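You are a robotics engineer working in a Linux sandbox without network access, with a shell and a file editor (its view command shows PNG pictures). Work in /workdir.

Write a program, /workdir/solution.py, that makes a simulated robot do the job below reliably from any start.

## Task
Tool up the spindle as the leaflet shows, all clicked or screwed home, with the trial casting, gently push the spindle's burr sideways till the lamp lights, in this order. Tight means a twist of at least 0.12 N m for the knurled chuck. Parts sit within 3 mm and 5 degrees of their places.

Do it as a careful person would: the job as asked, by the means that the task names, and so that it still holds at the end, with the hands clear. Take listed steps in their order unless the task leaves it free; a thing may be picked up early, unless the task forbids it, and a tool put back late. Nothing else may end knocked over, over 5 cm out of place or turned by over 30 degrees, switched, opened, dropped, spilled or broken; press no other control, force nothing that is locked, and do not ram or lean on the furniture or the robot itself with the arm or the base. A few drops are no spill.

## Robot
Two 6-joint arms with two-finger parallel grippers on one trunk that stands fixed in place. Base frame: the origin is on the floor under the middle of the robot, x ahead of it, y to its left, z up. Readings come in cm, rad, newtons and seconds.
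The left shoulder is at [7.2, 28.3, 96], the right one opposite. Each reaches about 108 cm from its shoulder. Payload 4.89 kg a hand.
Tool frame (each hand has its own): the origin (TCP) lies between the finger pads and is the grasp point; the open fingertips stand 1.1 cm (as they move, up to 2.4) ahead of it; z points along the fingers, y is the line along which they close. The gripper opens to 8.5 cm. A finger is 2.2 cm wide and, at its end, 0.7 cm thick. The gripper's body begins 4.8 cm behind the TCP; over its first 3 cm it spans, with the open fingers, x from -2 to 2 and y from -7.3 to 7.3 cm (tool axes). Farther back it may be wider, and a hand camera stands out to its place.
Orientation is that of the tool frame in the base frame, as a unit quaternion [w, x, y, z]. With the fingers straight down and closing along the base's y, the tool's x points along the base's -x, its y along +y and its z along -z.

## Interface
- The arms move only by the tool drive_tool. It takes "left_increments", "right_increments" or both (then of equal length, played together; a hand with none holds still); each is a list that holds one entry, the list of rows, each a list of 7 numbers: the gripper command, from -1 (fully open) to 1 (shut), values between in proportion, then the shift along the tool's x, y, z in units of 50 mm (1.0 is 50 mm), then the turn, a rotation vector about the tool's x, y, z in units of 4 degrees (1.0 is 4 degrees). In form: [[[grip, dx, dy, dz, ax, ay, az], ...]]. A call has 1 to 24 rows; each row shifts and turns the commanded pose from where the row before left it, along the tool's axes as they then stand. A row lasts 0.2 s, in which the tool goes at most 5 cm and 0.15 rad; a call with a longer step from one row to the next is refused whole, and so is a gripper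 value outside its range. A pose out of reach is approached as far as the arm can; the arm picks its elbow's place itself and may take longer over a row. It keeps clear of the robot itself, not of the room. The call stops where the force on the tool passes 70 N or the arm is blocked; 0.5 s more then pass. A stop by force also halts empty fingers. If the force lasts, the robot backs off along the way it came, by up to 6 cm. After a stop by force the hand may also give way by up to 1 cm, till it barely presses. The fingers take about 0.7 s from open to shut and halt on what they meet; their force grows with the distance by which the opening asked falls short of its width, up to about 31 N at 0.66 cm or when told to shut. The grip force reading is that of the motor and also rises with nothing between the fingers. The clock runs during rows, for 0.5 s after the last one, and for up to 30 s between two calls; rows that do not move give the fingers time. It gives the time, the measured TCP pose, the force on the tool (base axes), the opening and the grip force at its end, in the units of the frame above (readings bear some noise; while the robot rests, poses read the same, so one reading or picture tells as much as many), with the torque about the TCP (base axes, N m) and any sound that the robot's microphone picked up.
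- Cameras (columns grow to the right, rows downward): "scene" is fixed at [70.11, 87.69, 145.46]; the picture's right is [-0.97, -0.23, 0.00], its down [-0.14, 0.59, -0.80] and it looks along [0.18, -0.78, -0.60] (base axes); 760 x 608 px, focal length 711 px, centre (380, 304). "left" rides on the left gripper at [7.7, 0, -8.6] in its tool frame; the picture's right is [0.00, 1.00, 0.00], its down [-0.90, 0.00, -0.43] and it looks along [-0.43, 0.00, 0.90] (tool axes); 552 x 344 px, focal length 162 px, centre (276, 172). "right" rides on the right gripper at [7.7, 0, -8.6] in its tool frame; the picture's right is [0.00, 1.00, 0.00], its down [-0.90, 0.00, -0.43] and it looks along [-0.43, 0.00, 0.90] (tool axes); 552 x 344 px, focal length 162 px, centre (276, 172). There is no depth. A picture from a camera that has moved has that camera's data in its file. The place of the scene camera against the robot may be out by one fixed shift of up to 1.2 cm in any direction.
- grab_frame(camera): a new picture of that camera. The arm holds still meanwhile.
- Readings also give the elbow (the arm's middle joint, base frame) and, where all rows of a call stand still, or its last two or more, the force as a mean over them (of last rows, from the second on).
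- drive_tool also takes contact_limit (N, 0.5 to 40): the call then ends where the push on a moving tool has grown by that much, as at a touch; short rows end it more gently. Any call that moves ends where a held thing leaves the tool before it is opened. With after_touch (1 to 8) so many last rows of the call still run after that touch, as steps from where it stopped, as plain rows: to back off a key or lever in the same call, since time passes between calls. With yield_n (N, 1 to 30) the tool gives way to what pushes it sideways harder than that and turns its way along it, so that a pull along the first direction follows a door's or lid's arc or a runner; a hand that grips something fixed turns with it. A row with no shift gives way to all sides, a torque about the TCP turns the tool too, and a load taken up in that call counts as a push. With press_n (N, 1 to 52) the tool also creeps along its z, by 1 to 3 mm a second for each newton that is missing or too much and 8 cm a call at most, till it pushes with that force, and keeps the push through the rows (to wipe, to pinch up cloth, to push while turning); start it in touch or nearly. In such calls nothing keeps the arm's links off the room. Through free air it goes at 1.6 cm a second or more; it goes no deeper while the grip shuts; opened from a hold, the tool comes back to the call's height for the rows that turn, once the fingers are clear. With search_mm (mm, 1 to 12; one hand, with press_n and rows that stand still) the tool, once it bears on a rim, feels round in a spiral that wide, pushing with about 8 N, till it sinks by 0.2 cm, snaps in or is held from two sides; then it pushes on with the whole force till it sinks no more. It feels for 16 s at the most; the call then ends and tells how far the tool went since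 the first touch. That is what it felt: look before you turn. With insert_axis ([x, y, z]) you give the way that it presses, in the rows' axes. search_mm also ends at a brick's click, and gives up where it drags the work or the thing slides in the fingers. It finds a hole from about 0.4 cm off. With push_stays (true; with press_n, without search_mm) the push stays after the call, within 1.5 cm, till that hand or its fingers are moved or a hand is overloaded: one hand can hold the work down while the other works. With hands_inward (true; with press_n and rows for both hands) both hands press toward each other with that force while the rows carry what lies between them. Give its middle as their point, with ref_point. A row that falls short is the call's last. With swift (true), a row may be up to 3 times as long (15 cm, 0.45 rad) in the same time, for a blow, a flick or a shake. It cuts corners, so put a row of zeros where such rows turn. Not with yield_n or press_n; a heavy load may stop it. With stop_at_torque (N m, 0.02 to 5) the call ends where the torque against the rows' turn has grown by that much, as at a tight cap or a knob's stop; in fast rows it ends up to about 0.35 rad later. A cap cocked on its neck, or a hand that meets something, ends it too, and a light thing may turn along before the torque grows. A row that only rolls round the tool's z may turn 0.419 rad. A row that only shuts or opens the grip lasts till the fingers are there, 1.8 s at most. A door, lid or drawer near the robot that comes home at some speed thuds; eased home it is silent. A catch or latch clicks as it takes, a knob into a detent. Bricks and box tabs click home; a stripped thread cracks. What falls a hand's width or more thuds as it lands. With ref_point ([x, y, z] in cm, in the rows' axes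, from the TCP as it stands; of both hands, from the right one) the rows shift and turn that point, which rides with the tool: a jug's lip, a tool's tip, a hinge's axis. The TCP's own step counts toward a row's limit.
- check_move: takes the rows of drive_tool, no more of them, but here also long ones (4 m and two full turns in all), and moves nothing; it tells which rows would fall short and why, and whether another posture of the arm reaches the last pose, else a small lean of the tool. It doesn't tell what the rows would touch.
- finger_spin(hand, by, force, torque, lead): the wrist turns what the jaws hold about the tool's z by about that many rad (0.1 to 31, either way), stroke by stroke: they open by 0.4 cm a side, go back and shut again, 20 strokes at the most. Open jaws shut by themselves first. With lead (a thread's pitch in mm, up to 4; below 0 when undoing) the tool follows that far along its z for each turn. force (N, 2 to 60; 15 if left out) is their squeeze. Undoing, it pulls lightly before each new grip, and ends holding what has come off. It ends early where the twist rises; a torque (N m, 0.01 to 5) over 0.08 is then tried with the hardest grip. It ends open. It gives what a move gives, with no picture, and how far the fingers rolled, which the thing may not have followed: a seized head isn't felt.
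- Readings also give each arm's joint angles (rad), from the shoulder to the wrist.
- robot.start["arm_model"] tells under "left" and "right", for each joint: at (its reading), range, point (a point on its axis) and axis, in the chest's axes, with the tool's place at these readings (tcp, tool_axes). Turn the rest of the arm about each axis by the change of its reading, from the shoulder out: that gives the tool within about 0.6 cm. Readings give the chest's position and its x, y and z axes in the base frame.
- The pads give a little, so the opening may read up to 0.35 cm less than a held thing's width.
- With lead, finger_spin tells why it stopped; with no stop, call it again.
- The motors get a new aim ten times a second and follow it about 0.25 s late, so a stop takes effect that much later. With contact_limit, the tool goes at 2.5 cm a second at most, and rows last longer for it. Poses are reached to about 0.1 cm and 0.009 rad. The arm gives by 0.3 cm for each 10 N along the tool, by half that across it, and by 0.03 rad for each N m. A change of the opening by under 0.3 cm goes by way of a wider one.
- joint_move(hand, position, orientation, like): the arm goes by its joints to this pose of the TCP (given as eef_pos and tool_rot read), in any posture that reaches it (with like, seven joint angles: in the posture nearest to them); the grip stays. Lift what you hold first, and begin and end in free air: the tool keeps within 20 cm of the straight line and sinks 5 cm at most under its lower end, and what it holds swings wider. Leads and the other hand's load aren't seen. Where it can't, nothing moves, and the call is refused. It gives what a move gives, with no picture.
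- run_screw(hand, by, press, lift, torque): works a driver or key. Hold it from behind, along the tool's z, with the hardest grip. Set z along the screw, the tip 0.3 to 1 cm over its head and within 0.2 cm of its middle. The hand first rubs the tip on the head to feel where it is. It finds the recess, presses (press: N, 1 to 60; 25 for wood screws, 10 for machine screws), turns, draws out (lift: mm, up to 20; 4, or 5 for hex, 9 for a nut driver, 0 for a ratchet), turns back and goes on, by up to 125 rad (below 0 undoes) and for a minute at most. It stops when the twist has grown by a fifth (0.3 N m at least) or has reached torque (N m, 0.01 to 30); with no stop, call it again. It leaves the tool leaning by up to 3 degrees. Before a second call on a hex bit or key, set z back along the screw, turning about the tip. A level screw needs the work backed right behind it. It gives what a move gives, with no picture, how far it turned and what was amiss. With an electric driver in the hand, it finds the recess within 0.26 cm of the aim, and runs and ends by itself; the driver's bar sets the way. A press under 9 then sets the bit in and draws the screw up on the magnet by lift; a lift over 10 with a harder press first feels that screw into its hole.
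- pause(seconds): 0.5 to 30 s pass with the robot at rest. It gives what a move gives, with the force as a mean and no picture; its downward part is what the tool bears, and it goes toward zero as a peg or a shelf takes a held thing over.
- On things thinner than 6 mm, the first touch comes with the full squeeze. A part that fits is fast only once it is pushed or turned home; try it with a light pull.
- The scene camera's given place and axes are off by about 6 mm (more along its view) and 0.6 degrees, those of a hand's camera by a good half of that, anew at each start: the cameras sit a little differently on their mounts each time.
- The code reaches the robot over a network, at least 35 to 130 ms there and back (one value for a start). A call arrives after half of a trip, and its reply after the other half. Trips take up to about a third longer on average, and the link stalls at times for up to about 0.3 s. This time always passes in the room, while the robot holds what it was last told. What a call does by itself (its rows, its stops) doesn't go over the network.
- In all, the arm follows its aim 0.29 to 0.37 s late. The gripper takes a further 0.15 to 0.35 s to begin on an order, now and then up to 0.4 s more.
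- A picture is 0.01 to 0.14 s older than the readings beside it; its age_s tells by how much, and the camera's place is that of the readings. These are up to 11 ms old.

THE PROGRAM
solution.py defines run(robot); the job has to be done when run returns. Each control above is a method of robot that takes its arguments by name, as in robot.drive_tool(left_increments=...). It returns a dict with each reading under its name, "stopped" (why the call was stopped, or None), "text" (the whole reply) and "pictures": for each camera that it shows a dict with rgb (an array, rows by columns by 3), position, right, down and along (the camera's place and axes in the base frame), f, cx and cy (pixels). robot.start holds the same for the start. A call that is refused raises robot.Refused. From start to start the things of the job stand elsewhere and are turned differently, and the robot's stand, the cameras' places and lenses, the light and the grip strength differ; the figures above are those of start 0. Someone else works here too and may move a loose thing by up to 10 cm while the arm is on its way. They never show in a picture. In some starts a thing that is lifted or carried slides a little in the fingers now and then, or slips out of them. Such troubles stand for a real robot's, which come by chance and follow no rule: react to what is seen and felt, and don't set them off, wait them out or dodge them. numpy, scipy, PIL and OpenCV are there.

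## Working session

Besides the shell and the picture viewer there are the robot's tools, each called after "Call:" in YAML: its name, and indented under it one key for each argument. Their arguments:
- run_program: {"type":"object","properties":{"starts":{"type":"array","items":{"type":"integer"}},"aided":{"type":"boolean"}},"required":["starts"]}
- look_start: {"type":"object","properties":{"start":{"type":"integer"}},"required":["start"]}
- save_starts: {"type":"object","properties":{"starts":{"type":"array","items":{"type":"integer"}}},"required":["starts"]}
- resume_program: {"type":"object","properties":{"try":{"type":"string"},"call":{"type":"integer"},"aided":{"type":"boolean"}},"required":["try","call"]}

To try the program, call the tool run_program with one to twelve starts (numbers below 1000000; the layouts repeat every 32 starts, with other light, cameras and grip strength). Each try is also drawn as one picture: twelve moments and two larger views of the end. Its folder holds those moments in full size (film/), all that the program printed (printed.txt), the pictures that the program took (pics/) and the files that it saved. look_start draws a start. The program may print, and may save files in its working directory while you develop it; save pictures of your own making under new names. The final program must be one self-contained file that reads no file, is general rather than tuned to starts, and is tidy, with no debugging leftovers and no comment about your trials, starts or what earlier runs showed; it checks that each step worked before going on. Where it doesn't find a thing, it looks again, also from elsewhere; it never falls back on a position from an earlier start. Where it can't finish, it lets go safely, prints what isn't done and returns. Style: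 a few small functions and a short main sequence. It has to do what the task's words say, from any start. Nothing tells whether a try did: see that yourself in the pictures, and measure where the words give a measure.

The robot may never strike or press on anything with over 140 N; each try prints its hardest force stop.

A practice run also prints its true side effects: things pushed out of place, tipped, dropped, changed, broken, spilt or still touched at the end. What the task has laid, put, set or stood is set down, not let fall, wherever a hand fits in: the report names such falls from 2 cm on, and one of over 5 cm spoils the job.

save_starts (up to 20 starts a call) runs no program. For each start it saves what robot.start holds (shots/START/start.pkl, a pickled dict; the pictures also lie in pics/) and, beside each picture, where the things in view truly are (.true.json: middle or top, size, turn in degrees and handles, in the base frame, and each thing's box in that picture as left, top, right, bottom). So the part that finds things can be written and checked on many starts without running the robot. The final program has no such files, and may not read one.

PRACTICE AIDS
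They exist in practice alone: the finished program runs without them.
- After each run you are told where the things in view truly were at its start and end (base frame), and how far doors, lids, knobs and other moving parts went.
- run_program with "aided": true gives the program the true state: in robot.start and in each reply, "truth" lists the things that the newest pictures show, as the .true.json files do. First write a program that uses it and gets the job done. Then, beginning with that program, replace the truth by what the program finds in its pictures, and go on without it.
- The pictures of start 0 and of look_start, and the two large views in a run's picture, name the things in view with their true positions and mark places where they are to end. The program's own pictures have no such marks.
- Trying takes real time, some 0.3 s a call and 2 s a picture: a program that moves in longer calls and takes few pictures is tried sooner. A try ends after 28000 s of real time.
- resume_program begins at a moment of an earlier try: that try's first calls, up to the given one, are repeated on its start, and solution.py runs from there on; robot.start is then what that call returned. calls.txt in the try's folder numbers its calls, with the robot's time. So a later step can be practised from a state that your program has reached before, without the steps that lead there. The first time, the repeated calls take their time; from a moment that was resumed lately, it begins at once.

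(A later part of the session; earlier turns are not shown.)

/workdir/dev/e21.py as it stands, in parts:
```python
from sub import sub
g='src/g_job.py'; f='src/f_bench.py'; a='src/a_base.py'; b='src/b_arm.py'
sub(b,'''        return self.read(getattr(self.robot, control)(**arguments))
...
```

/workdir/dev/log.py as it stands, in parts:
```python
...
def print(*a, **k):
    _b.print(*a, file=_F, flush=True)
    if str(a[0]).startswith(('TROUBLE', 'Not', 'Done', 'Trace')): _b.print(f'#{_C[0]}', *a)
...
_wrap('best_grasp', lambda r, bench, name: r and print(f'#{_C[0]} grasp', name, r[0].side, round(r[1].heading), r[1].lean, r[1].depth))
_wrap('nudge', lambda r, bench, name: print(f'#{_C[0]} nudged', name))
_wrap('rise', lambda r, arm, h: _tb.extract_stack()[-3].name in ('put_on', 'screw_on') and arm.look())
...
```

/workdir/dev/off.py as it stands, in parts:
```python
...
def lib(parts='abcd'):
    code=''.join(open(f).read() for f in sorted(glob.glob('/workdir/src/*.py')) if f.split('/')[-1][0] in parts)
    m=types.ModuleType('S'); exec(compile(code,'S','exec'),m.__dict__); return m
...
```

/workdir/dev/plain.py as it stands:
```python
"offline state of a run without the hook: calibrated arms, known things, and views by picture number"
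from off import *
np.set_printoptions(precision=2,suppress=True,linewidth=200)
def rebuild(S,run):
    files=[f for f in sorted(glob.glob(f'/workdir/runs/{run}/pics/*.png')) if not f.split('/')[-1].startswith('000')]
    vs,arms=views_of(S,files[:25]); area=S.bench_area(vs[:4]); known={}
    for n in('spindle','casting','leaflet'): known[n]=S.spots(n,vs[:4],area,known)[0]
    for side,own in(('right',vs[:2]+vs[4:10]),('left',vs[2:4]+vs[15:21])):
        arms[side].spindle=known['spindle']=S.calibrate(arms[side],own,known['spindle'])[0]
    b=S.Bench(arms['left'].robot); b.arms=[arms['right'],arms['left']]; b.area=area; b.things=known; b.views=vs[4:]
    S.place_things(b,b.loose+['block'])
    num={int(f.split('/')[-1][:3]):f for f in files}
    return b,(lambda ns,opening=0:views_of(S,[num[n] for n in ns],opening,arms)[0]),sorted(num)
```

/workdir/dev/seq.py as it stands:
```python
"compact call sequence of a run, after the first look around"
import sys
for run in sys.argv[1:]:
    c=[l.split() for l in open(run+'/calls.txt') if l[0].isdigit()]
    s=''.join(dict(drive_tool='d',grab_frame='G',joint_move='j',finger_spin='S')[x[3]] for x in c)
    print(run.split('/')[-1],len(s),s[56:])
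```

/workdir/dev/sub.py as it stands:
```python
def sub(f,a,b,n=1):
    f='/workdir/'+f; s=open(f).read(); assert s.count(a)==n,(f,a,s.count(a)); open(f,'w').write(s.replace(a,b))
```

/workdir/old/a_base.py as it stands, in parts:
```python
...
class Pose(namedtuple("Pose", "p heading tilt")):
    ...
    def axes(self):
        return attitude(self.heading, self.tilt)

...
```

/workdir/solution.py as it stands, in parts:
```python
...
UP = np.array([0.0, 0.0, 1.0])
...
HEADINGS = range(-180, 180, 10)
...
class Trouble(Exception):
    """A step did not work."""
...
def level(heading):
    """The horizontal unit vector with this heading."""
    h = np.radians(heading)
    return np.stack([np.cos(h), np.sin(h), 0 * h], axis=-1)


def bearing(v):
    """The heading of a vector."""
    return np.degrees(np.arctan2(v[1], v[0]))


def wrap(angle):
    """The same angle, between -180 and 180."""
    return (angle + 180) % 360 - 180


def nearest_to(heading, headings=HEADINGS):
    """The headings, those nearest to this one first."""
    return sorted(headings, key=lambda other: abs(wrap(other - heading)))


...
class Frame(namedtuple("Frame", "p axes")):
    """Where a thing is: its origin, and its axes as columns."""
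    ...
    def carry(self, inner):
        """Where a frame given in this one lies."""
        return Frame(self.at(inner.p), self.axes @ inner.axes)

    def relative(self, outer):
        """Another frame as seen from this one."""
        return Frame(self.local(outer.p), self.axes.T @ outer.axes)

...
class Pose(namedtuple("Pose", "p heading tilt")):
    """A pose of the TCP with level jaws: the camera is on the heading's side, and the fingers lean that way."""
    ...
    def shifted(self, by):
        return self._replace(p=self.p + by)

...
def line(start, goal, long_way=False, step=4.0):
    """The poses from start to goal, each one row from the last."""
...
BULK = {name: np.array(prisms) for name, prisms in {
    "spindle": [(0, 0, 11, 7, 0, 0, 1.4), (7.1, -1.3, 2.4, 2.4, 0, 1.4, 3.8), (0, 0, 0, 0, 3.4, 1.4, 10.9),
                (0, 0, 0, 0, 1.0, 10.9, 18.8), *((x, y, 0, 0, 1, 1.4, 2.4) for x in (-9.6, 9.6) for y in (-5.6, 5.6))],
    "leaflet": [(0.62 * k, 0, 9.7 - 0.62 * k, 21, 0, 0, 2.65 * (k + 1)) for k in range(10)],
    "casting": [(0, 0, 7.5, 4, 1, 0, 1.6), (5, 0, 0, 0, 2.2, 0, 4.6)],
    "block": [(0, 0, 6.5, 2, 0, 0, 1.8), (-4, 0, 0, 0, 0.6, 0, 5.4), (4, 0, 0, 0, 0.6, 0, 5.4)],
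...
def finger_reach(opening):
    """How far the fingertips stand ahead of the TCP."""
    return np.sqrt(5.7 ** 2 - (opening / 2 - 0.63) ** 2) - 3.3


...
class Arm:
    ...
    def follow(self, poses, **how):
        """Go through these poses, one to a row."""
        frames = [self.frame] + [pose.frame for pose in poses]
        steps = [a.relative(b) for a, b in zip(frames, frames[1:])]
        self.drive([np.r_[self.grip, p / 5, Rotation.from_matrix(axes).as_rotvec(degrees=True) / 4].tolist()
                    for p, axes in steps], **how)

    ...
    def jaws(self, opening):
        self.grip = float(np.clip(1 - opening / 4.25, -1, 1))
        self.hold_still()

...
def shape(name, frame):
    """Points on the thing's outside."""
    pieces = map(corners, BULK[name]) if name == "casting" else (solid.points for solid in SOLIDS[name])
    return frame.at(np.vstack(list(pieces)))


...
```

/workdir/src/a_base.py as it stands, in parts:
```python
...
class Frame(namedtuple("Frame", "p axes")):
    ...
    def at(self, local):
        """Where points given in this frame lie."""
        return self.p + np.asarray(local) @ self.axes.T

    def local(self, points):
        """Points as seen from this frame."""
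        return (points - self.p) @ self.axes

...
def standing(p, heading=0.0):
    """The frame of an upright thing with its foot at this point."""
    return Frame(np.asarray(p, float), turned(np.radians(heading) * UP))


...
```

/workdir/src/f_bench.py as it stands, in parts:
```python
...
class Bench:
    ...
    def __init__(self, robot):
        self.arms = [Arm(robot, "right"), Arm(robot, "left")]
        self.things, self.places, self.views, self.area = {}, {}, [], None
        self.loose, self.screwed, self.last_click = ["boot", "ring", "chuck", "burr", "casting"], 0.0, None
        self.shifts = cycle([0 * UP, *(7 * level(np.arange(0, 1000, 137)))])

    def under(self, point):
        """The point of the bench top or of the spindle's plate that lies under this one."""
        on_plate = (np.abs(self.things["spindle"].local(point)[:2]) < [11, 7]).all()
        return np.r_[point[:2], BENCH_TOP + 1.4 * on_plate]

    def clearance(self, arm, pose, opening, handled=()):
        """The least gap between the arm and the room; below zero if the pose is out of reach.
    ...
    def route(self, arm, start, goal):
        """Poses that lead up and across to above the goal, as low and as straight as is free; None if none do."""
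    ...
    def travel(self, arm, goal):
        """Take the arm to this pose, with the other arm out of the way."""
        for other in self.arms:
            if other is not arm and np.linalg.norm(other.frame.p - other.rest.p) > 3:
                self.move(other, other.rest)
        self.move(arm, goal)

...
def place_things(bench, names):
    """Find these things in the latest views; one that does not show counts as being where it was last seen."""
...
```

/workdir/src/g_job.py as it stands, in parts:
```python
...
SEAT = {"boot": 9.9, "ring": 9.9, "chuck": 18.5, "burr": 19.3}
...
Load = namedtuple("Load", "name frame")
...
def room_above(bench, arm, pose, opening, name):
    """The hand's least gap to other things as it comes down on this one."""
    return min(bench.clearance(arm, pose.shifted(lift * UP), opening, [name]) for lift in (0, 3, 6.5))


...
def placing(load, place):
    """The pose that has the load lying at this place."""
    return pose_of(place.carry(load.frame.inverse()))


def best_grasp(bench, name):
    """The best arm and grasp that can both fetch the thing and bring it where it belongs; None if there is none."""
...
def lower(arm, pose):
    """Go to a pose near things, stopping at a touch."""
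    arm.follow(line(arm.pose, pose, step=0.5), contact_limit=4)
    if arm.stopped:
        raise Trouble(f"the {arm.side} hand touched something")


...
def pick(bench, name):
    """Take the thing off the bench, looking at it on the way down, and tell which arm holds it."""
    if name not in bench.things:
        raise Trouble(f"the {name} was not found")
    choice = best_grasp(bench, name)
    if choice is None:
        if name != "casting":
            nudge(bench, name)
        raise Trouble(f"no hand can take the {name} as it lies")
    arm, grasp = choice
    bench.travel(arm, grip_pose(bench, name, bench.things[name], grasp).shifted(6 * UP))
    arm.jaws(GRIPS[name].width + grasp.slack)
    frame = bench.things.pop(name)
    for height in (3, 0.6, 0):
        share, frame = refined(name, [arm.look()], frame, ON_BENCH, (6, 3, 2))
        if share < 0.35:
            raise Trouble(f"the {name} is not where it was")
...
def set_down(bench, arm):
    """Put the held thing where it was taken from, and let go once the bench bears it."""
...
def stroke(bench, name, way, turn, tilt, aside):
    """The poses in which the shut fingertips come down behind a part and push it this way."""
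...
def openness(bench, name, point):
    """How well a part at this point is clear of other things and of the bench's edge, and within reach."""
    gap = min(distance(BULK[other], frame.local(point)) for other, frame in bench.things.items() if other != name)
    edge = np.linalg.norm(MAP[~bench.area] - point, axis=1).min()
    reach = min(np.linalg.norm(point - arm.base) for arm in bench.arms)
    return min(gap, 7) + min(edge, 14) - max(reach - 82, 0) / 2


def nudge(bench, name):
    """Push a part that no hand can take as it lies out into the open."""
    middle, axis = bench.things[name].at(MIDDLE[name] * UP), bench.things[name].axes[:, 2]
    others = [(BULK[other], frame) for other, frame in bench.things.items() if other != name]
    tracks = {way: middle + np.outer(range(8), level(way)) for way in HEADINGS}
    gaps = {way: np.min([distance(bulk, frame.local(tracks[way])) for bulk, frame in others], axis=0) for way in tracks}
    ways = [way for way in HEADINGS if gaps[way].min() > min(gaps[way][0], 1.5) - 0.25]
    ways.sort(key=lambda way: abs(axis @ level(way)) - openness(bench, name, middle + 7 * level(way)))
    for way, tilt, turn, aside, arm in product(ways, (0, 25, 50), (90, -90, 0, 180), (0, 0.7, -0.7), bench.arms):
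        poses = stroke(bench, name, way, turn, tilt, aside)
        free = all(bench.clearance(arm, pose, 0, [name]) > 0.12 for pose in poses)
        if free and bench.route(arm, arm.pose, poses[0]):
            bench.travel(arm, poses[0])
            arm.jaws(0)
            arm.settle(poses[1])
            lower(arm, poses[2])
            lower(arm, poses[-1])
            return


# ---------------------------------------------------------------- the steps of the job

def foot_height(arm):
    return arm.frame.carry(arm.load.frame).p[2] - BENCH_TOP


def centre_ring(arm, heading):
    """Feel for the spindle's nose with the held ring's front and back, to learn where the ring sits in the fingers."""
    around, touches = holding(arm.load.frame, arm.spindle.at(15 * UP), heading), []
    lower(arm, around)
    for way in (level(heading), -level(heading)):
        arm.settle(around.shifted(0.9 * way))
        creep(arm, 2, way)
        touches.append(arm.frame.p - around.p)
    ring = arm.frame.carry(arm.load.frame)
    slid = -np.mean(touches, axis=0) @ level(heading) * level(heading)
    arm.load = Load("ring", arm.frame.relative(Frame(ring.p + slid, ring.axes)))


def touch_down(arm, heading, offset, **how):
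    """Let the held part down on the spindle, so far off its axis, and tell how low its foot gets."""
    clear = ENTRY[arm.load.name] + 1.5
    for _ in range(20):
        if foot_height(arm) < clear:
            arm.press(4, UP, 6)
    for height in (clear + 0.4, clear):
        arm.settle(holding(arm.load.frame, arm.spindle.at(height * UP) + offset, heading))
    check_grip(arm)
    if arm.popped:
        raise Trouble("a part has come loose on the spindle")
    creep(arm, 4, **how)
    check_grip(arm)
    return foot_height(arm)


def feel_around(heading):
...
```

Call:
run_program:
  starts: [134,135,136,137,138,139,140,141,142,143]

```text
start 134: the program ran to its end; ended at 691 s after 275 calls; force stops 0; side effects: none; picture: runs/051_start134/film.png
truly, at the start (base frame, cm): rubber boot middle [71.7, -35.3, 75.6], turned -40.0 degrees; clamp ring middle [93.5, 2.3, 74.5], turned -124.0 degrees; knurled chuck middle [93.7, -15.1, 75.6], turned -132.0 degrees; round burr middle [63.9, -5.7, 76.4], turned 78.0 degrees; trial casting middle [81.9, 30.2, 76.3], turned 27.0 degrees; test spindle middle [75.0, 8.0, 79.4], turned -90.0 degrees; test spindle nose middle [75.0, 8.0, 88.5], turned to 0.0 degrees (shut -4.0, open 4.0); barrel burr middle [86.5, -25.0, 76.8], turned -90.0 degrees; test spindle gimbal middle [75.0, 8.0, 84.6], turned to 0.0 degrees (shut -4.0, open 4.0); tapered burr middle [86.5, -17.0, 76.9], turned -90.0 degrees
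truly, at the end (base frame, cm): rubber boot middle [75.0, 8.0, 85.5], turned 12.0 degrees; clamp ring middle [75.0, 8.0, 84.5], turned -114.0 degrees; knurled chuck middle [75.0, 8.0, 93.5], turned -110.0 degrees; round burr middle [75.0, 8.0, 95.7], turned 88.0 degrees; trial casting middle [82.1, 30.3, 76.3], turned 26.0 degrees; test spindle middle [75.0, 8.0, 79.4], turned -90.0 degrees
truly, parts that move: test spindle nose turns from -4 (shut) to 4 (open) degrees: 0 at the start, -0.3 to 0.1 on the way, -0 at the end; test spindle gimbal turns from -4 (shut) to 4 (open) degrees: 0 at the start, -0.3 to 1 on the way, -0.1 at the end

start 135: the program ran to its end; ended at 553 s after 215 calls; force stops 0; side effects: none; picture: runs/051_start135/film.png
truly, at the start (base frame, cm): rubber boot middle [76.9, -21.0, 75.6], turned -50.0 degrees; clamp ring middle [95.5, 1.4, 74.5], turned 107.0 degrees; knurled chuck middle [77.1, -8.6, 75.6], turned -15.0 degrees; round burr middle [77.3, -2.4, 76.4], turned -37.0 degrees; trial casting middle [79.9, 40.0, 76.3], turned -88.0 degrees; test spindle middle [80.0, 13.0, 79.4], turned -90.0 degrees; test spindle nose middle [80.0, 13.0, 88.5], turned to 0.0 degrees (shut -4.0, open 4.0); test spindle gimbal middle [80.0, 13.0, 84.6], turned to 0.0 degrees (shut -4.0, open 4.0)
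truly, at the end (base frame, cm): rubber boot middle [80.0, 13.0, 85.5], turned -24.0 degrees; clamp ring middle [80.0, 13.0, 84.5], turned 117.0 degrees; knurled chuck middle [80.0, 13.0, 93.5], turned 10.0 degrees; round burr middle [80.0, 13.0, 95.7], turned -37.0 degrees; trial casting middle [80.0, 40.0, 76.3], turned -89.0 degrees; test spindle middle [80.0, 13.0, 79.4], turned -90.0 degrees
truly, parts that move: test spindle nose turns from -4 (shut) to 4 (open) degrees: 0 at the start, -0.4 to 0.4 on the way, -0 at the end; test spindle gimbal turns from -4 (shut) to 4 (open) degrees: 0 at the start, -0.4 to 1.2 on the way, -0.1 at the end

start 136: the program ran to its end; ended at 536 s after 215 calls; force stops 0; side effects: none; picture: runs/051_start136/film.png
truly, at the start (base frame, cm): rubber boot middle [75.5, -35.3, 75.6], turned 144.0 degrees; clamp ring middle [76.0, -14.9, 74.5], turned 43.0 degrees; knurled chuck middle [67.4, -12.7, 75.6], turned 113.0 degrees; round burr middle [90.8, -11.4, 76.4], turned -15.0 degrees; trial casting middle [79.3, 35.3, 76.3], turned -13.0 degrees; test spindle middle [75.0, 8.0, 79.4], turned -90.0 degrees; test spindle nose middle [75.0, 8.0, 88.5], turned to 0.0 degrees (shut -4.0, open 4.0)
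truly, at the end (base frame, cm): rubber boot middle [75.0, 8.0, 85.5], turned -176.0 degrees; clamp ring middle [75.0, 8.0, 84.5], turned 44.0 degrees; knurled chuck middle [75.0, 8.0, 93.5], turned 141.0 degrees; round burr middle [75.0, 8.0, 95.7], turned 5.0 degrees; trial casting middle [79.3, 35.5, 76.3], turned -12.0 degrees; test spindle middle [75.0, 8.0, 79.4], turned -90.0 degrees
truly, parts that move: test spindle nose turns from -4 (shut) to 4 (open) degrees: 0 at the start, -0.2 to 0.4 on the way, 0 at the end; test spindle gimbal turns from -4 (shut) to 4 (open) degrees: 0 at the start, -0.4 to 0.5 on the way, -0 at the end

start 137: the program ran to its end; ended at 892 s after 386 calls; force stops 0; side effects: none; picture: runs/051_start137/film.png
truly, at the start (base frame, cm): rubber boot middle [88.2, 14.2, 75.6], turned -172.0 degrees; clamp ring middle [76.1, -9.0, 74.5], turned 151.0 degrees; knurled chuck middle [76.7, 1.0, 75.6], turned -19.0 degrees; round burr middle [85.9, -26.0, 76.4], turned -136.0 degrees; trial casting middle [73.0, 41.3, 76.3], turned -161.0 degrees; test spindle middle [75.0, 18.0, 79.4], turned -90.0 degrees; test spindle nose middle [75.0, 18.0, 88.5], turned to 0.0 degrees (shut -4.0, open 4.0); test spindle gimbal middle [75.0, 18.0, 84.6], turned to 0.0 degrees (shut -4.0, open 4.0); barrel burr middle [86.5, -15.0, 76.8], turned -90.0 degrees; tapered burr middle [86.5, -7.0, 76.9], turned -90.0 degrees
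truly, at the end (base frame, cm): rubber boot middle [83.8, 55.4, 75.6], turned -16.0 degrees; clamp ring middle [76.1, -9.0, 74.5], turned 151.0 degrees; knurled chuck middle [76.7, 1.0, 75.6], turned -19.0 degrees; round burr middle [85.9, -26.0, 76.4], turned -136.0 degrees; trial casting middle [73.0, 41.3, 76.3], turned -161.0 degrees; test spindle middle [75.0, 18.0, 79.4], turned -90.0 degrees
truly, parts that move: test spindle nose turns from -4 (shut) to 4 (open) degrees: 0 at the start, 0 to 0 on the way, 0 at the end; test spindle gimbal turns from -4 (shut) to 4 (open) degrees: 0 at the start, 0 to 0 on the way, 0 at the end
Not done, because no hand can take the boot as it lies: click the boot home, click the ring home, screw the chuck tight, click the burr home, push the burr till the lamp lights, put the casting back.

start 138: the program ran to its end; ended at 740 s after 293 calls; force stops 0; side effects: none; picture: runs/051_start138/film.png
truly, at the start (base frame, cm): rubber boot middle [92.0, 24.8, 75.6], turned -168.0 degrees; clamp ring middle [92.9, 14.8, 74.5], turned -16.0 degrees; knurled chuck middle [76.0, -29.8, 75.6], turned 31.0 degrees; round burr middle [70.4, -11.9, 76.4], turned -145.0 degrees; trial casting middle [74.8, 40.0, 76.3], turned -13.0 degrees; test spindle middle [75.0, 18.0, 79.4], turned -90.0 degrees; test spindle nose middle [75.0, 18.0, 88.5], turned to 0.0 degrees (shut -4.0, open 4.0); barrel burr middle [86.5, -15.0, 76.8], turned -90.0 degrees; test spindle gimbal middle [75.0, 18.0, 84.6], turned to 0.0 degrees (shut -4.0, open 4.0); tapered burr middle [86.5, -7.0, 76.9], turned -90.0 degrees
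truly, at the end (base frame, cm): rubber boot middle [75.0, 18.0, 85.5], turned -169.0 degrees; clamp ring middle [75.0, 18.0, 84.5], turned -16.0 degrees; knurled chuck middle [75.0, 18.0, 93.5], turned 73.0 degrees; round burr middle [75.0, 18.0, 95.7], turned -169.0 degrees; trial casting middle [74.8, 40.0, 76.3], turned -13.0 degrees; test spindle middle [75.0, 18.0, 79.4], turned -90.0 degrees
truly, parts that move: test spindle nose turns from -4 (shut) to 4 (open) degrees: 0 at the start, -0.1 to 0.3 on the way, -0 at the end; test spindle gimbal turns from -4 (shut) to 4 (open) degrees: 0 at the start, -0.4 to 1.1 on the way, -0.1 at the end

start 139: the program ran to its end; ended at 561 s after 215 calls; force stops 0; side effects: none; picture: runs/051_start139/film.png
truly, at the start (base frame, cm): rubber boot middle [65.3, -21.5, 75.6], turned 112.0 degrees; clamp ring middle [90.5, -7.1, 74.5], turned -36.0 degrees; knurled chuck middle [70.3, -35.4, 75.6], turned 90.0 degrees; round burr middle [83.1, -10.7, 76.4], turned -42.0 degrees; trial casting middle [81.6, 33.4, 76.3], turned 117.0 degrees; test spindle middle [75.0, -2.0, 79.4], turned -90.0 degrees; barrel burr middle [86.5, -35.0, 76.8], turned -90.0 degrees; test spindle nose middle [75.0, -2.0, 88.5], turned to 0.0 degrees (shut -4.0, open 4.0); tapered burr middle [86.5, -27.0, 76.9], turned -90.0 degrees; test spindle gimbal middle [75.0, -2.0, 84.6], turned to 0.0 degrees (shut -4.0, open 4.0)
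truly, at the end (base frame, cm): rubber boot middle [75.0, -2.0, 85.5], turned 143.0 degrees; clamp ring middle [75.0, -2.0, 84.5], turned -36.0 degrees; knurled chuck middle [75.0, -2.0, 93.5], turned 135.0 degrees; round burr middle [75.0, -2.0, 95.7], turned -32.0 degrees; trial casting middle [81.5, 33.4, 76.3], turned 117.0 degrees; test spindle middle [75.0, -2.0, 79.4], turned -90.0 degrees
truly, parts that move: test spindle nose turns from -4 (shut) to 4 (open) degrees: 0 at the start, -0.1 to 0.1 on the way, -0 at the end; test spindle gimbal turns from -4 (shut) to 4 (open) degrees: 0 at the start, -0.3 to 1.1 on the way, -0.1 at the end

start 140: the program ran to its end; ended at 550 s after 215 calls; force stops 0; side effects: none; picture: runs/051_start140/film.png
truly, at the start (base frame, cm): rubber boot middle [96.9, 2.6, 75.6], turned 167.0 degrees; clamp ring middle [75.0, -25.5, 74.5], turned -16.0 degrees; knurled chuck middle [71.6, -36.3, 75.6], turned 13.0 degrees; round burr middle [90.2, -14.3, 76.4], turned 171.0 degrees; trial casting middle [81.0, 42.3, 76.3], turned -126.0 degrees; test spindle middle [80.0, 3.0, 79.4], turned -90.0 degrees; barrel burr middle [91.5, -30.0, 76.8], turned -90.0 degrees; tapered burr middle [91.5, -22.0, 76.9], turned -90.0 degrees; test spindle nose middle [80.0, 3.0, 88.5], turned to 0.0 degrees (shut -4.0, open 4.0)
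truly, at the end (base frame, cm): rubber boot middle [80.0, 3.0, 85.5], turned 167.0 degrees; clamp ring middle [80.0, 3.0, 84.5], turned 14.0 degrees; knurled chuck middle [80.0, 3.0, 93.5], turned 54.0 degrees; round burr middle [80.0, 3.0, 95.7], turned -169.0 degrees; trial casting middle [80.9, 42.4, 76.3], turned -126.0 degrees; test spindle middle [80.0, 3.0, 79.4], turned -90.0 degrees
truly, parts that move: test spindle nose turns from -4 (shut) to 4 (open) degrees: 0 at the start, -0.2 to 0.3 on the way, 0 at the end; test spindle gimbal turns from -4 (shut) to 4 (open) degrees: 0 at the start, -0.3 to 1.2 on the way, 1.2 at the end

start 141: the program ran to its end; ended at 625 s after 247 calls; force stops 0; side effects: none; picture: runs/051_start141/film.png
truly, at the start (base frame, cm): rubber boot middle [67.4, -32.1, 75.6], turned 91.0 degrees; clamp ring middle [89.7, 5.6, 74.5], turned -173.0 degrees; knurled chuck middle [93.0, -12.3, 75.6], turned -8.0 degrees; round burr middle [83.7, -37.4, 76.4], turned -156.0 degrees; trial casting middle [84.1, 23.0, 76.3], turned -35.0 degrees; test spindle middle [75.0, -2.0, 79.4], turned -90.0 degrees; test spindle nose middle [75.0, -2.0, 88.5], turned to 0.0 degrees (shut -4.0, open 4.0); tapered burr middle [86.5, -27.0, 76.9], turned -90.0 degrees; barrel burr middle [86.5, -35.0, 76.8], turned -90.0 degrees
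truly, at the end (base frame, cm): rubber boot middle [75.0, -2.0, 85.5], turned 131.0 degrees; clamp ring middle [75.0, -2.0, 84.5], turned 166.0 degrees; knurled chuck middle [75.0, -2.0, 93.5], turned 14.0 degrees; round burr middle [75.0, -2.0, 95.7], turned -146.0 degrees; trial casting middle [85.5, 31.8, 76.3], turned -33.0 degrees; test spindle middle [75.0, -2.0, 79.4], turned -90.0 degrees
truly, parts that move: test spindle nose turns from -4 (shut) to 4 (open) degrees: 0 at the start, -0.1 to 0.2 on the way, -0 at the end; test spindle gimbal turns from -4 (shut) to 4 (open) degrees: 0 at the start, 0 to 1.1 on the way, 1.1 at the end

start 142: the program ran to its end; ended at 563 s after 218 calls; force stops 0; side effects: none; picture: runs/051_start142/film.png
truly, at the start (base frame, cm): rubber boot middle [100.0, -6.5, 75.6], turned 103.0 degrees; clamp ring middle [82.0, -41.6, 74.5], turned -143.0 degrees; knurled chuck middle [77.3, -21.6, 75.6], turned -164.0 degrees; round burr middle [93.8, -6.7, 76.4], turned -84.0 degrees; trial casting middle [84.8, 26.5, 76.3], turned 166.0 degrees; test spindle middle [80.0, 3.0, 79.4], turned -90.0 degrees; test spindle nose middle [80.0, 3.0, 88.5], turned to 0.0 degrees (shut -4.0, open 4.0); test spindle gimbal middle [80.0, 3.0, 84.6], turned to 0.0 degrees (shut -4.0, open 4.0)
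truly, at the end (base frame, cm): rubber boot middle [80.0, 3.0, 85.5], turned 104.0 degrees; clamp ring middle [80.0, 3.0, 84.5], turned -102.0 degrees; knurled chuck middle [80.0, 3.0, 93.5], turned -129.0 degrees; round burr middle [80.0, 3.0, 95.7], turned -64.0 degrees; trial casting middle [84.7, 26.6, 76.3], turned 166.0 degrees; test spindle middle [80.0, 3.0, 79.4], turned -90.0 degrees
truly, parts that move: test spindle nose turns from -4 (shut) to 4 (open) degrees: 0 at the start, -0.2 to 0.4 on the way, -0 at the end; test spindle gimbal turns from -4 (shut) to 4 (open) degrees: 0 at the start, -0.2 to 1.1 on the way, -0.1 at the end

start 143: the program ran to its end; ended at 946 s after 432 calls; force stops 0; side effects: none; picture: runs/051_start143/film.png
truly, at the start (base frame, cm): rubber boot middle [79.0, -21.6, 75.6], turned -101.0 degrees; clamp ring middle [72.2, -35.4, 74.5], turned -140.0 degrees; knurled chuck middle [86.5, -5.7, 75.6], turned 98.0 degrees; round burr middle [99.9, -9.2, 76.4], turned -106.0 degrees; trial casting middle [74.5, 32.0, 76.3], turned -16.0 degrees; test spindle middle [75.0, -2.0, 79.4], turned -90.0 degrees; test spindle nose middle [75.0, -2.0, 88.5], turned to 0.0 degrees (shut -4.0, open 4.0)
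truly, at the end (base frame, cm): rubber boot middle [75.0, -2.0, 85.5], turned -71.0 degrees; clamp ring middle [75.0, -2.0, 84.5], turned -100.0 degrees; knurled chuck middle [84.2, -2.1, 75.6], turned 110.0 degrees; round burr middle [99.9, -9.2, 76.4], turned -106.0 degrees; trial casting middle [74.5, 32.0, 76.3], turned -16.0 degrees; test spindle middle [75.0, -2.0, 79.4], turned -90.0 degrees
truly, parts that move: test spindle nose turns from -4 (shut) to 4 (open) degrees: 0 at the start, -0.3 to 0.3 on the way, 0 at the end; test spindle gimbal turns from -4 (shut) to 4 (open) degrees: 0 at the start, -0.2 to 0.4 on the way, -0 at the end
Not done, because the right hand touched something: screw the chuck tight, click the burr home, push the burr till the lamp lights, put the casting back.
```

```bash
cd /workdir/dev && python seq.py ../runs/051_start137 ../runs/051_start143 ../runs/051_start141; ls ../runs/051_start137/pics | grep png | sed -n '24,60p' | tr '\n' ' '
```

```text
051_start137 386 GdGddddGdGdGjddGddddddddddGdGdGdGdGdddGdGdGddGddddjdddddddddGdGdGdGdGddGdGdGdGddddjddddddddddGdGdGdGdGdddGdGddGdGdddjddddddddddGdGdGdGdGddGdGdGddGdddjddddddddddGdGdGdGdGdddGdGddGdGdddjddddddddddGdGdGdGdGdddGdGdGddGddddjddddddddddGdGdGdGdGddGdGdGdGddddjddddddddddGdGdGdGdGdddGdGddGdGddddjddddddddddGdGdGdGdGdddGdGdGdGdddjdddddddddd
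051_start143 432 dGddddddGdGdGjddGdddjjddddddddddddGdGdGjddGddddjdddjdddjjdddddddddGdGdGjddGdddddddddGdGdGdGdGdddGdGdGdGdddddjdddddddddGdGdGdGdGddGdGdGdGddddjdddddddddGdGdGdGdGddGdGdGdGddddjddddddddGddGdGdGdGddGdGdGdGddddjdddddddddGdGdGdGdGddGdGdGdGddddjdddddddddGdGdGdGdGddddGdGdGdGdddddjddddddddGdGdGdGdGddGdGdGdGddddjdddddddddGdGdGdGdGddGdGdGdGddddjdddddddddGdGdGdGdGddGdGdGdGddddjddddddddd
051_start141 247 dGddddddGdGdGjddGdddjjdddddddddddddGdGdGjddGddddjdddjdddjjdddddddddGdGdGjddGdddjjddddjjdddddddjjdSSdddddGdGdGjddGdddjjddddddddGddddddddGdGdGdGdGdddGdGdGdGddGdGdGjddGddGddGdddGdddddddddddddddd
063_left.png 067_left.png 069_left.png 071_left.png 074_left.png 081_left.png 083_left.png 085_left.png 090_left.png 103_right.png 105_right.png 107_right.png 109_right.png 112_right.png 117_left.png 119_left.png 121_left.png 125_left.png 142_right.png 145_right.png 147_right.png 149_right.png 151_right.png 155_left.png 157_left.png 159_left.png 161_left.png 179_right.png 181_right.png 184_right.png 186_right.png 188_right.png 193_left.png 195_left.png 198_left.png 200_left.png 217_right.png 
```

View /workdir/runs/051_start137/film.png

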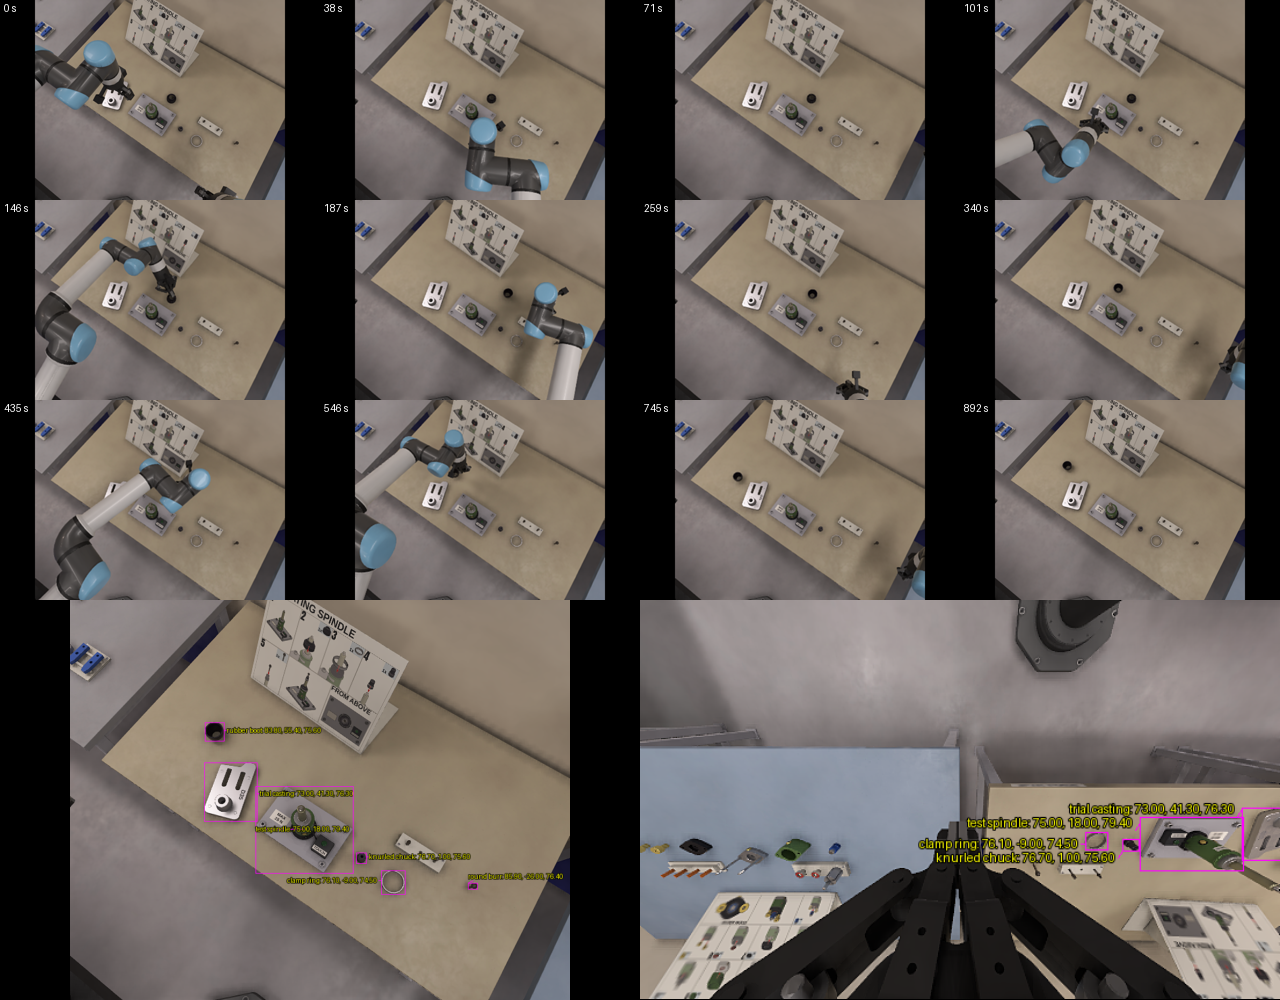

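```bash
cd /workdir/dev && cat > t29.py <<'E'
from plain import *
S=lib('abcdefg'); run='051_start143'; b,views,nums=rebuild(S,run)
print(nums[24:60])
for n in('boot','ring'): b.things[n]=S.standing(b.things['spindle'].at(S.SEAT[n]*S.UP)); b.loose.remove(n)
nums=nums[24+1+12:]
for g in range(0,27,9):
    b.views=views(nums[g:g+9]); S.place_things(b,b.loose); f=b.things['chuck']; print(nums[g],f.p,f.axes[:,2], b.things['spindle'].local(f.p))
    print(S.best_grasp(b,'chuck'))
    for a in b.arms: a.frame=a.rest.frame; a.opening=0
    b.travel=lambda arm,p:print('travel',arm.side,p)
    for a in b.arms: a.jaws=lambda w:0; a.settle=lambda p:print('settle',p)
    S.lower=lambda arm,p:print('lower',p); S.nudge(b,'chuck')
E
python t29.py; sed -n '128,175p' ../runs/051_start143/calls.txt | awk '{printf "%s:%s ",$1,$2}'
```

```text
[74, 83, 85, 88, 92, 114, 116, 118, 123, 151, 153, 155, 160, 170, 173, 175, 177, 179, 184, 186, 188, 190, 208, 210, 212, 214, 216, 220, 222, 224, 226, 243, 245, 247, 249, 251]
170 [84.18 -2.15 77.15] [ 0. -0. -1.] [0.19 9.29 3.15]
None
travel right Pose(p=array([83.29,  0.79, 83.12]), heading=-60, tilt=0)
settle Pose(p=array([83.29,  0.79, 79.62]), heading=-60, tilt=0)
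lower Pose(p=array([83.29,  0.79, 76.62]), heading=-60, tilt=0)
lower Pose(p=array([87.79, -7.01, 76.62]), heading=np.float64(-60.0), tilt=np.float64(0.0))
208 [84.2  -2.21 77.15] [ 0. -0. -1.] [0.25 9.31 3.15]
None
travel right Pose(p=array([83.31,  0.72, 83.12]), heading=-60, tilt=0)
settle Pose(p=array([83.31,  0.72, 79.62]), heading=-60, tilt=0)
lower Pose(p=array([83.31,  0.72, 76.62]), heading=-60, tilt=0)
lower Pose(p=array([87.81, -7.07, 76.62]), heading=np.float64(-60.0), tilt=np.float64(0.0))
243 [84.26 -2.15 77.  ] [-0.  0. -1.] [0.19 9.36 3.  ]
None
travel right Pose(p=array([83.36,  0.79, 83.12]), heading=-60, tilt=0)
settle Pose(p=array([83.36,  0.79, 79.62]), heading=-60, tilt=0)
lower Pose(p=array([83.36,  0.79, 76.62]), heading=-60, tilt=0)
lower Pose(p=array([87.86, -7.  , 76.62]), heading=np.float64(-60.0), tilt=np.float64(0.0))
128:260.8 129:262.3 130:263.4 131:263.4 132:265.7 133:266.6 134:267.9 135:269.8 136:271.1 137:272.0 138:272.9 139:273.8 140:276.2 141:276.3 142:278.8 143:278.8 144:281.1 145:281.1 146:283.9 147:284.0 148:286.6 149:286.7 150:291.9 151:297.4 152:298.3 153:298.3 154:301.0 155:301.1 156:303.7 157:303.8 158:306.2 159:306.3 160:325.6 161:326.5 162:331.3 163:334.9 164:335.8 165:336.8 166:337.9 167:338.8 168:341.1 169:342.0 170:342.9 171:343.8 172:344.7 173:347.4 174:349.5 175:349.6 
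```

```bash
cd /workdir && cp -r src src_old5 && cp solution.py dev/solution_049.py && python - <<'E'
import sys; sys.path.insert(0,'dev')
from sub import sub
sub('src/g_job.py','''        if name != "casting":
            nudge(bench, name)
        raise Trouble(f"no hand''','''        if name != "casting":
            rearrange(bench, name)
        raise Trouble(f"no hand''')
sub('src/g_job.py','''    """Push a part that no hand can take as it lies out into the open."""
''','''    """Push a part out into the open, and if that is needed again, another way."""
    def cost(way):
        tried = sum(abs(wrap(way - before)) < 25 for before in bench.pushed)
        return abs(axis @ level(way)) + 2 * tried - openness(bench, name, middle + 7 * level(way))

''')
sub('src/g_job.py','''    ways = [way for way in HEADINGS if gaps[way].min() > min(gaps[way][0], 1.5) - 0.25]
    ways.sort(key=lambda way: abs(axis @ level(way)) - openness(bench, name, middle + 7 * level(way)))
    for way, tilt, turn, aside, arm in product(ways, (0, 25, 50), (90, -90, 0, 180), (0, 0.7, -0.7), bench.arms):
        poses = stroke(bench, name, way, turn, tilt, aside)
        free = all(bench.clearance(arm, pose, 0, [name]) > 0.12 for pose in poses)
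        if free and bench.route(arm, arm.pose, poses[0]):
            bench.travel(arm, poses[0])
''','''    ways = sorted((way for way in HEADINGS if gaps[way].min() > min(gaps[way][0], 1.5) - 0.25), key=cost)
    manners = list(product((90, -90, 0, 180), (0, 25, 50), (0, 0.7, -0.7)))
    for margin, way, manner, arm in product((0.4, 0.12), ways, manners, bench.arms):
        poses = stroke(bench, name, way, *manner)
        free = all(bench.clearance(arm, pose, 0, [name]) > margin for pose in poses)
        if free and bench.route(arm, arm.pose, poses[0]):
            bench.pushed.append(way)
            bench.travel(arm, poses[0])
''')
sub('src/g_job.py','''            lower(arm, poses[-1])
            return

''','''            lower(arm, poses[-1])
            return


def overturning(bench, name, width):
    """An arm, its grip on the wide end of a part that stands on its head, and an open place to lay it; or None."""
    frame = bench.things[name]
    nearby = [bench.under(frame.p + far * level(way)) for far in (0, 6, 12) for way in HEADINGS]
    spot = max(nearby, key=lambda point: openness(bench, name, point) - np.linalg.norm(point - frame.p) / 10)
    arms = sorted(bench.arms, key=lambda arm: np.linalg.norm(spot - arm.base))
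    for margin, arm in product((0.5, 0.1), arms):
        for heading, tilt in product(nearest_to(bearing(spot - arm.base)), (30, 45, 20)):
            pose = Pose(frame.at(0.6 * UP), heading, tilt)
            pose = pose.shifted(pose.frame.axes[:, 2] * (0.9 - finger_reach(width)))
            load = Load(name, pose.frame.relative(frame))
            place = Pose(spot, heading, tilt - 65).frame.carry(load.frame)
            place = Frame(place.p + (spot[2] - shape(name, place)[:, 2].min()) * UP, place.axes)
            free = all(room_above(bench, arm, end, width + 1.8, name) > margin for end in (pose, placing(load, place)))
            if free and bench.route(arm, arm.pose, pose.shifted(6 * UP)):
                return arm, pose, place
    return None


def rearrange(bench, name):
    """Give a part that no hand can take as it lies a better place: lay it over if it is on its head, else push it."""
    frame, width = bench.things[name], 2 * BULK[name][0, 4]
    choice = overturning(bench, name, width) if frame.axes[2, 2] < -0.85 else None
    if choice is None:
        return nudge(bench, name)
    arm, pose, bench.places[name] = choice
    bench.travel(arm, pose.shifted(6 * UP))
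    arm.jaws(width + 1.8)
    lower(arm, pose)
    arm.jaws(0)
    arm.load = Load(name, arm.frame.relative(bench.things.pop(name)))
    arm.follow(line(arm.pose, arm.pose.shifted(4 * UP), step=2.1))
    return set_down(bench, arm)

''')
sub('src/f_bench.py','''self.things, self.places, self.views, self.area = {}, {}, [], None''','''self.things, self.places, self.views, self.pushed, self.area = {}, {}, [], [], None''')
E
sed -i "s/^_wrap('nudge'/_wrap('overturning', lambda r, bench, name, w: print(f'#{_C[0]} overturning', name, r and (r[0].side, r[1], r[2].p)))\n_wrap('nudge'/" dev/log.py
cd dev && cat > t30.py <<'E'
from plain import *
S=lib('abcdefg')
for run,name,skip in(('051_start143','chuck',37),('051_start137','boot',29)):
    b,views,nums=rebuild(S,run)
    if name=='chuck':
        for n in('boot','ring'): b.things[n]=S.standing(b.things['spindle'].at(S.SEAT[n]*S.UP)); b.loose.remove(n)
    nums=nums[skip:]
    for g in range(0,len(nums),27):
        b.views=views(nums[g:g+9]); S.place_things(b,b.loose); f=b.things[name]; print(nums[g],f.p,f.axes[:,2])
        for a in b.arms: a.frame=a.rest.frame; a.opening=0
        t=time.time(); c=S.overturning(b,name,2*S.BULK[name][0,4]); print('  ',c and (c[0].side,c[1],c[2].p,c[2].axes[:,2]),round(time.time()-t,1))
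        keep=b.things[name]; b.things[name]=c[2]; g=S.best_grasp(b,name); print('   next',g and (g[0].side,g[1])); b.things[name]=keep
E
python t30.py
```

```text
170 [84.18 -2.15 77.15] [ 0. -0. -1.]
   None 1.8Traceback (most recent call last):
  File "/workdir/dev/t30.py", line 12, in <module>
    keep=b.things[name]; b.things[name]=c[2]; g=S.best_grasp(b,name); print('   next',g and (g[0].side,g[1])); b.things[name]=keep
                                        ~^^^
TypeError: 'NoneType' object is not subscriptable
```

```bash
cd /workdir/dev && cat > t31.py <<'E'
from plain import *
S=lib('abcdefg'); globals().update({k:v for k,v in vars(S).items() if not k.startswith('__')})
run,name,skip=('051_start143','chuck',37)
b,views,nums=rebuild(S,run); bench=b
for n in('boot','ring'): b.things[n]=S.standing(b.things['spindle'].at(S.SEAT[n]*S.UP)); b.loose.remove(n)
b.views=views(nums[skip:skip+9]); S.place_things(b,b.loose); frame=b.things[name]; width=2.4
for a in b.arms: a.frame=a.rest.frame; a.opening=0
nearby = [bench.under(frame.p + far * level(way)) for far in (0, 6, 12) for way in HEADINGS]
spot = max(nearby, key=lambda point: openness(bench, name, point) - np.linalg.norm(point - frame.p) / 10); print(spot)
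for arm in b.arms:
  for tilt in(-10,20,30,45):
    row=[]
    for heading in range(-180,180,30):
        pose = Pose(frame.at(0.6 * UP), heading, tilt)
        pose = pose.shifted(pose.frame.axes[:, 2] * (0.9 - finger_reach(width)))
        load = Load(name, pose.frame.relative(frame))
        place = Pose(spot, heading, tilt - 65 if tilt>0 else tilt+65).frame.carry(load.frame)
        place = Frame(place.p + (spot[2] - shape(name, place)[:, 2].min()) * UP, place.axes)
        row.append('%4.1f/%4.1f'%tuple(room_above(bench, arm, end, width + 1.8, name) for end in (pose, placing(load, place))))
    print(arm.side[0],tilt,' '.join(row))
E
python t31.py
```

```text
[ 88.29 -13.43  74.  ]
r -10 -2.8/-1.0 -0.6/-1.0 -0.6/-1.0 -0.2/-1.0  0.3/-2.3  0.6/-3.4 -1.0/-1.0 -1.0/ 1.7 -1.0/ 1.3 -0.3/-1.0 -0.6/-1.0 -0.8/-1.0
r 20 -1.0/-0.8 -1.0/ 1.9 -1.0/ 0.7 -1.0/-1.3 -1.4/-1.0 -0.9/-1.0 -2.5/-1.0 -0.7/-1.0 -1.4/-1.0  0.2/-1.0  0.2/-3.1 -1.0/-3.9
r 30 -1.0/ 0.6 -1.0/ 3.0 -1.0/ 2.0 -1.0/-0.7 -1.8/-1.0 -1.9/-1.0 -4.8/-1.0 -2.1/-1.0 -1.6/-1.0  0.1/-1.0  0.2/-2.4 -1.0/-0.9
r 45 -1.0/ 3.6 -1.0/ 3.8 -1.0/ 3.2 -1.0/ 2.4 -5.3/ 3.2 -3.0/-1.0 -4.5/-1.0 -1.0/-1.0 -1.3/-1.0  0.0/ 3.0  0.0/ 2.0 -1.0/ 1.0
l -10 -2.8/-1.0 -0.6/-1.0 -0.6/-1.0 -1.0/ 0.8 -1.0/-1.5 -1.0/-1.0 -1.0/-5.2 -1.0/-1.0  0.3/-1.0 -0.3/-1.0 -0.6/-1.0 -0.8/-1.0
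l 20 -1.0/-4.4 -1.0/-1.0  0.2/-1.0  0.2/-1.0 -1.4/-1.0 -1.0/-1.0 -2.5/-1.0 -0.7/-1.0 -1.4/-1.0 -1.0/ 0.5 -1.0/-2.1 -1.0/-3.9
l 30 -1.0/-3.9 -1.0/-1.0  0.2/-1.0  0.1/-1.0 -1.8/-1.0 -1.0/-1.0 -4.8/-1.0 -2.1/-1.0 -1.6/-1.0 -1.0/-1.0 -1.0/-3.4 -1.0/-1.4
l 45 -1.0/-1.0 -1.0/-1.0 -1.0/-1.0  0.0/-1.0 -1.5/-1.0 -1.0/-1.0 -4.5/-1.0 -2.7/-1.0 -5.1/-1.0 -1.0/-1.0 -1.0/-1.0 -1.0/-1.7
```

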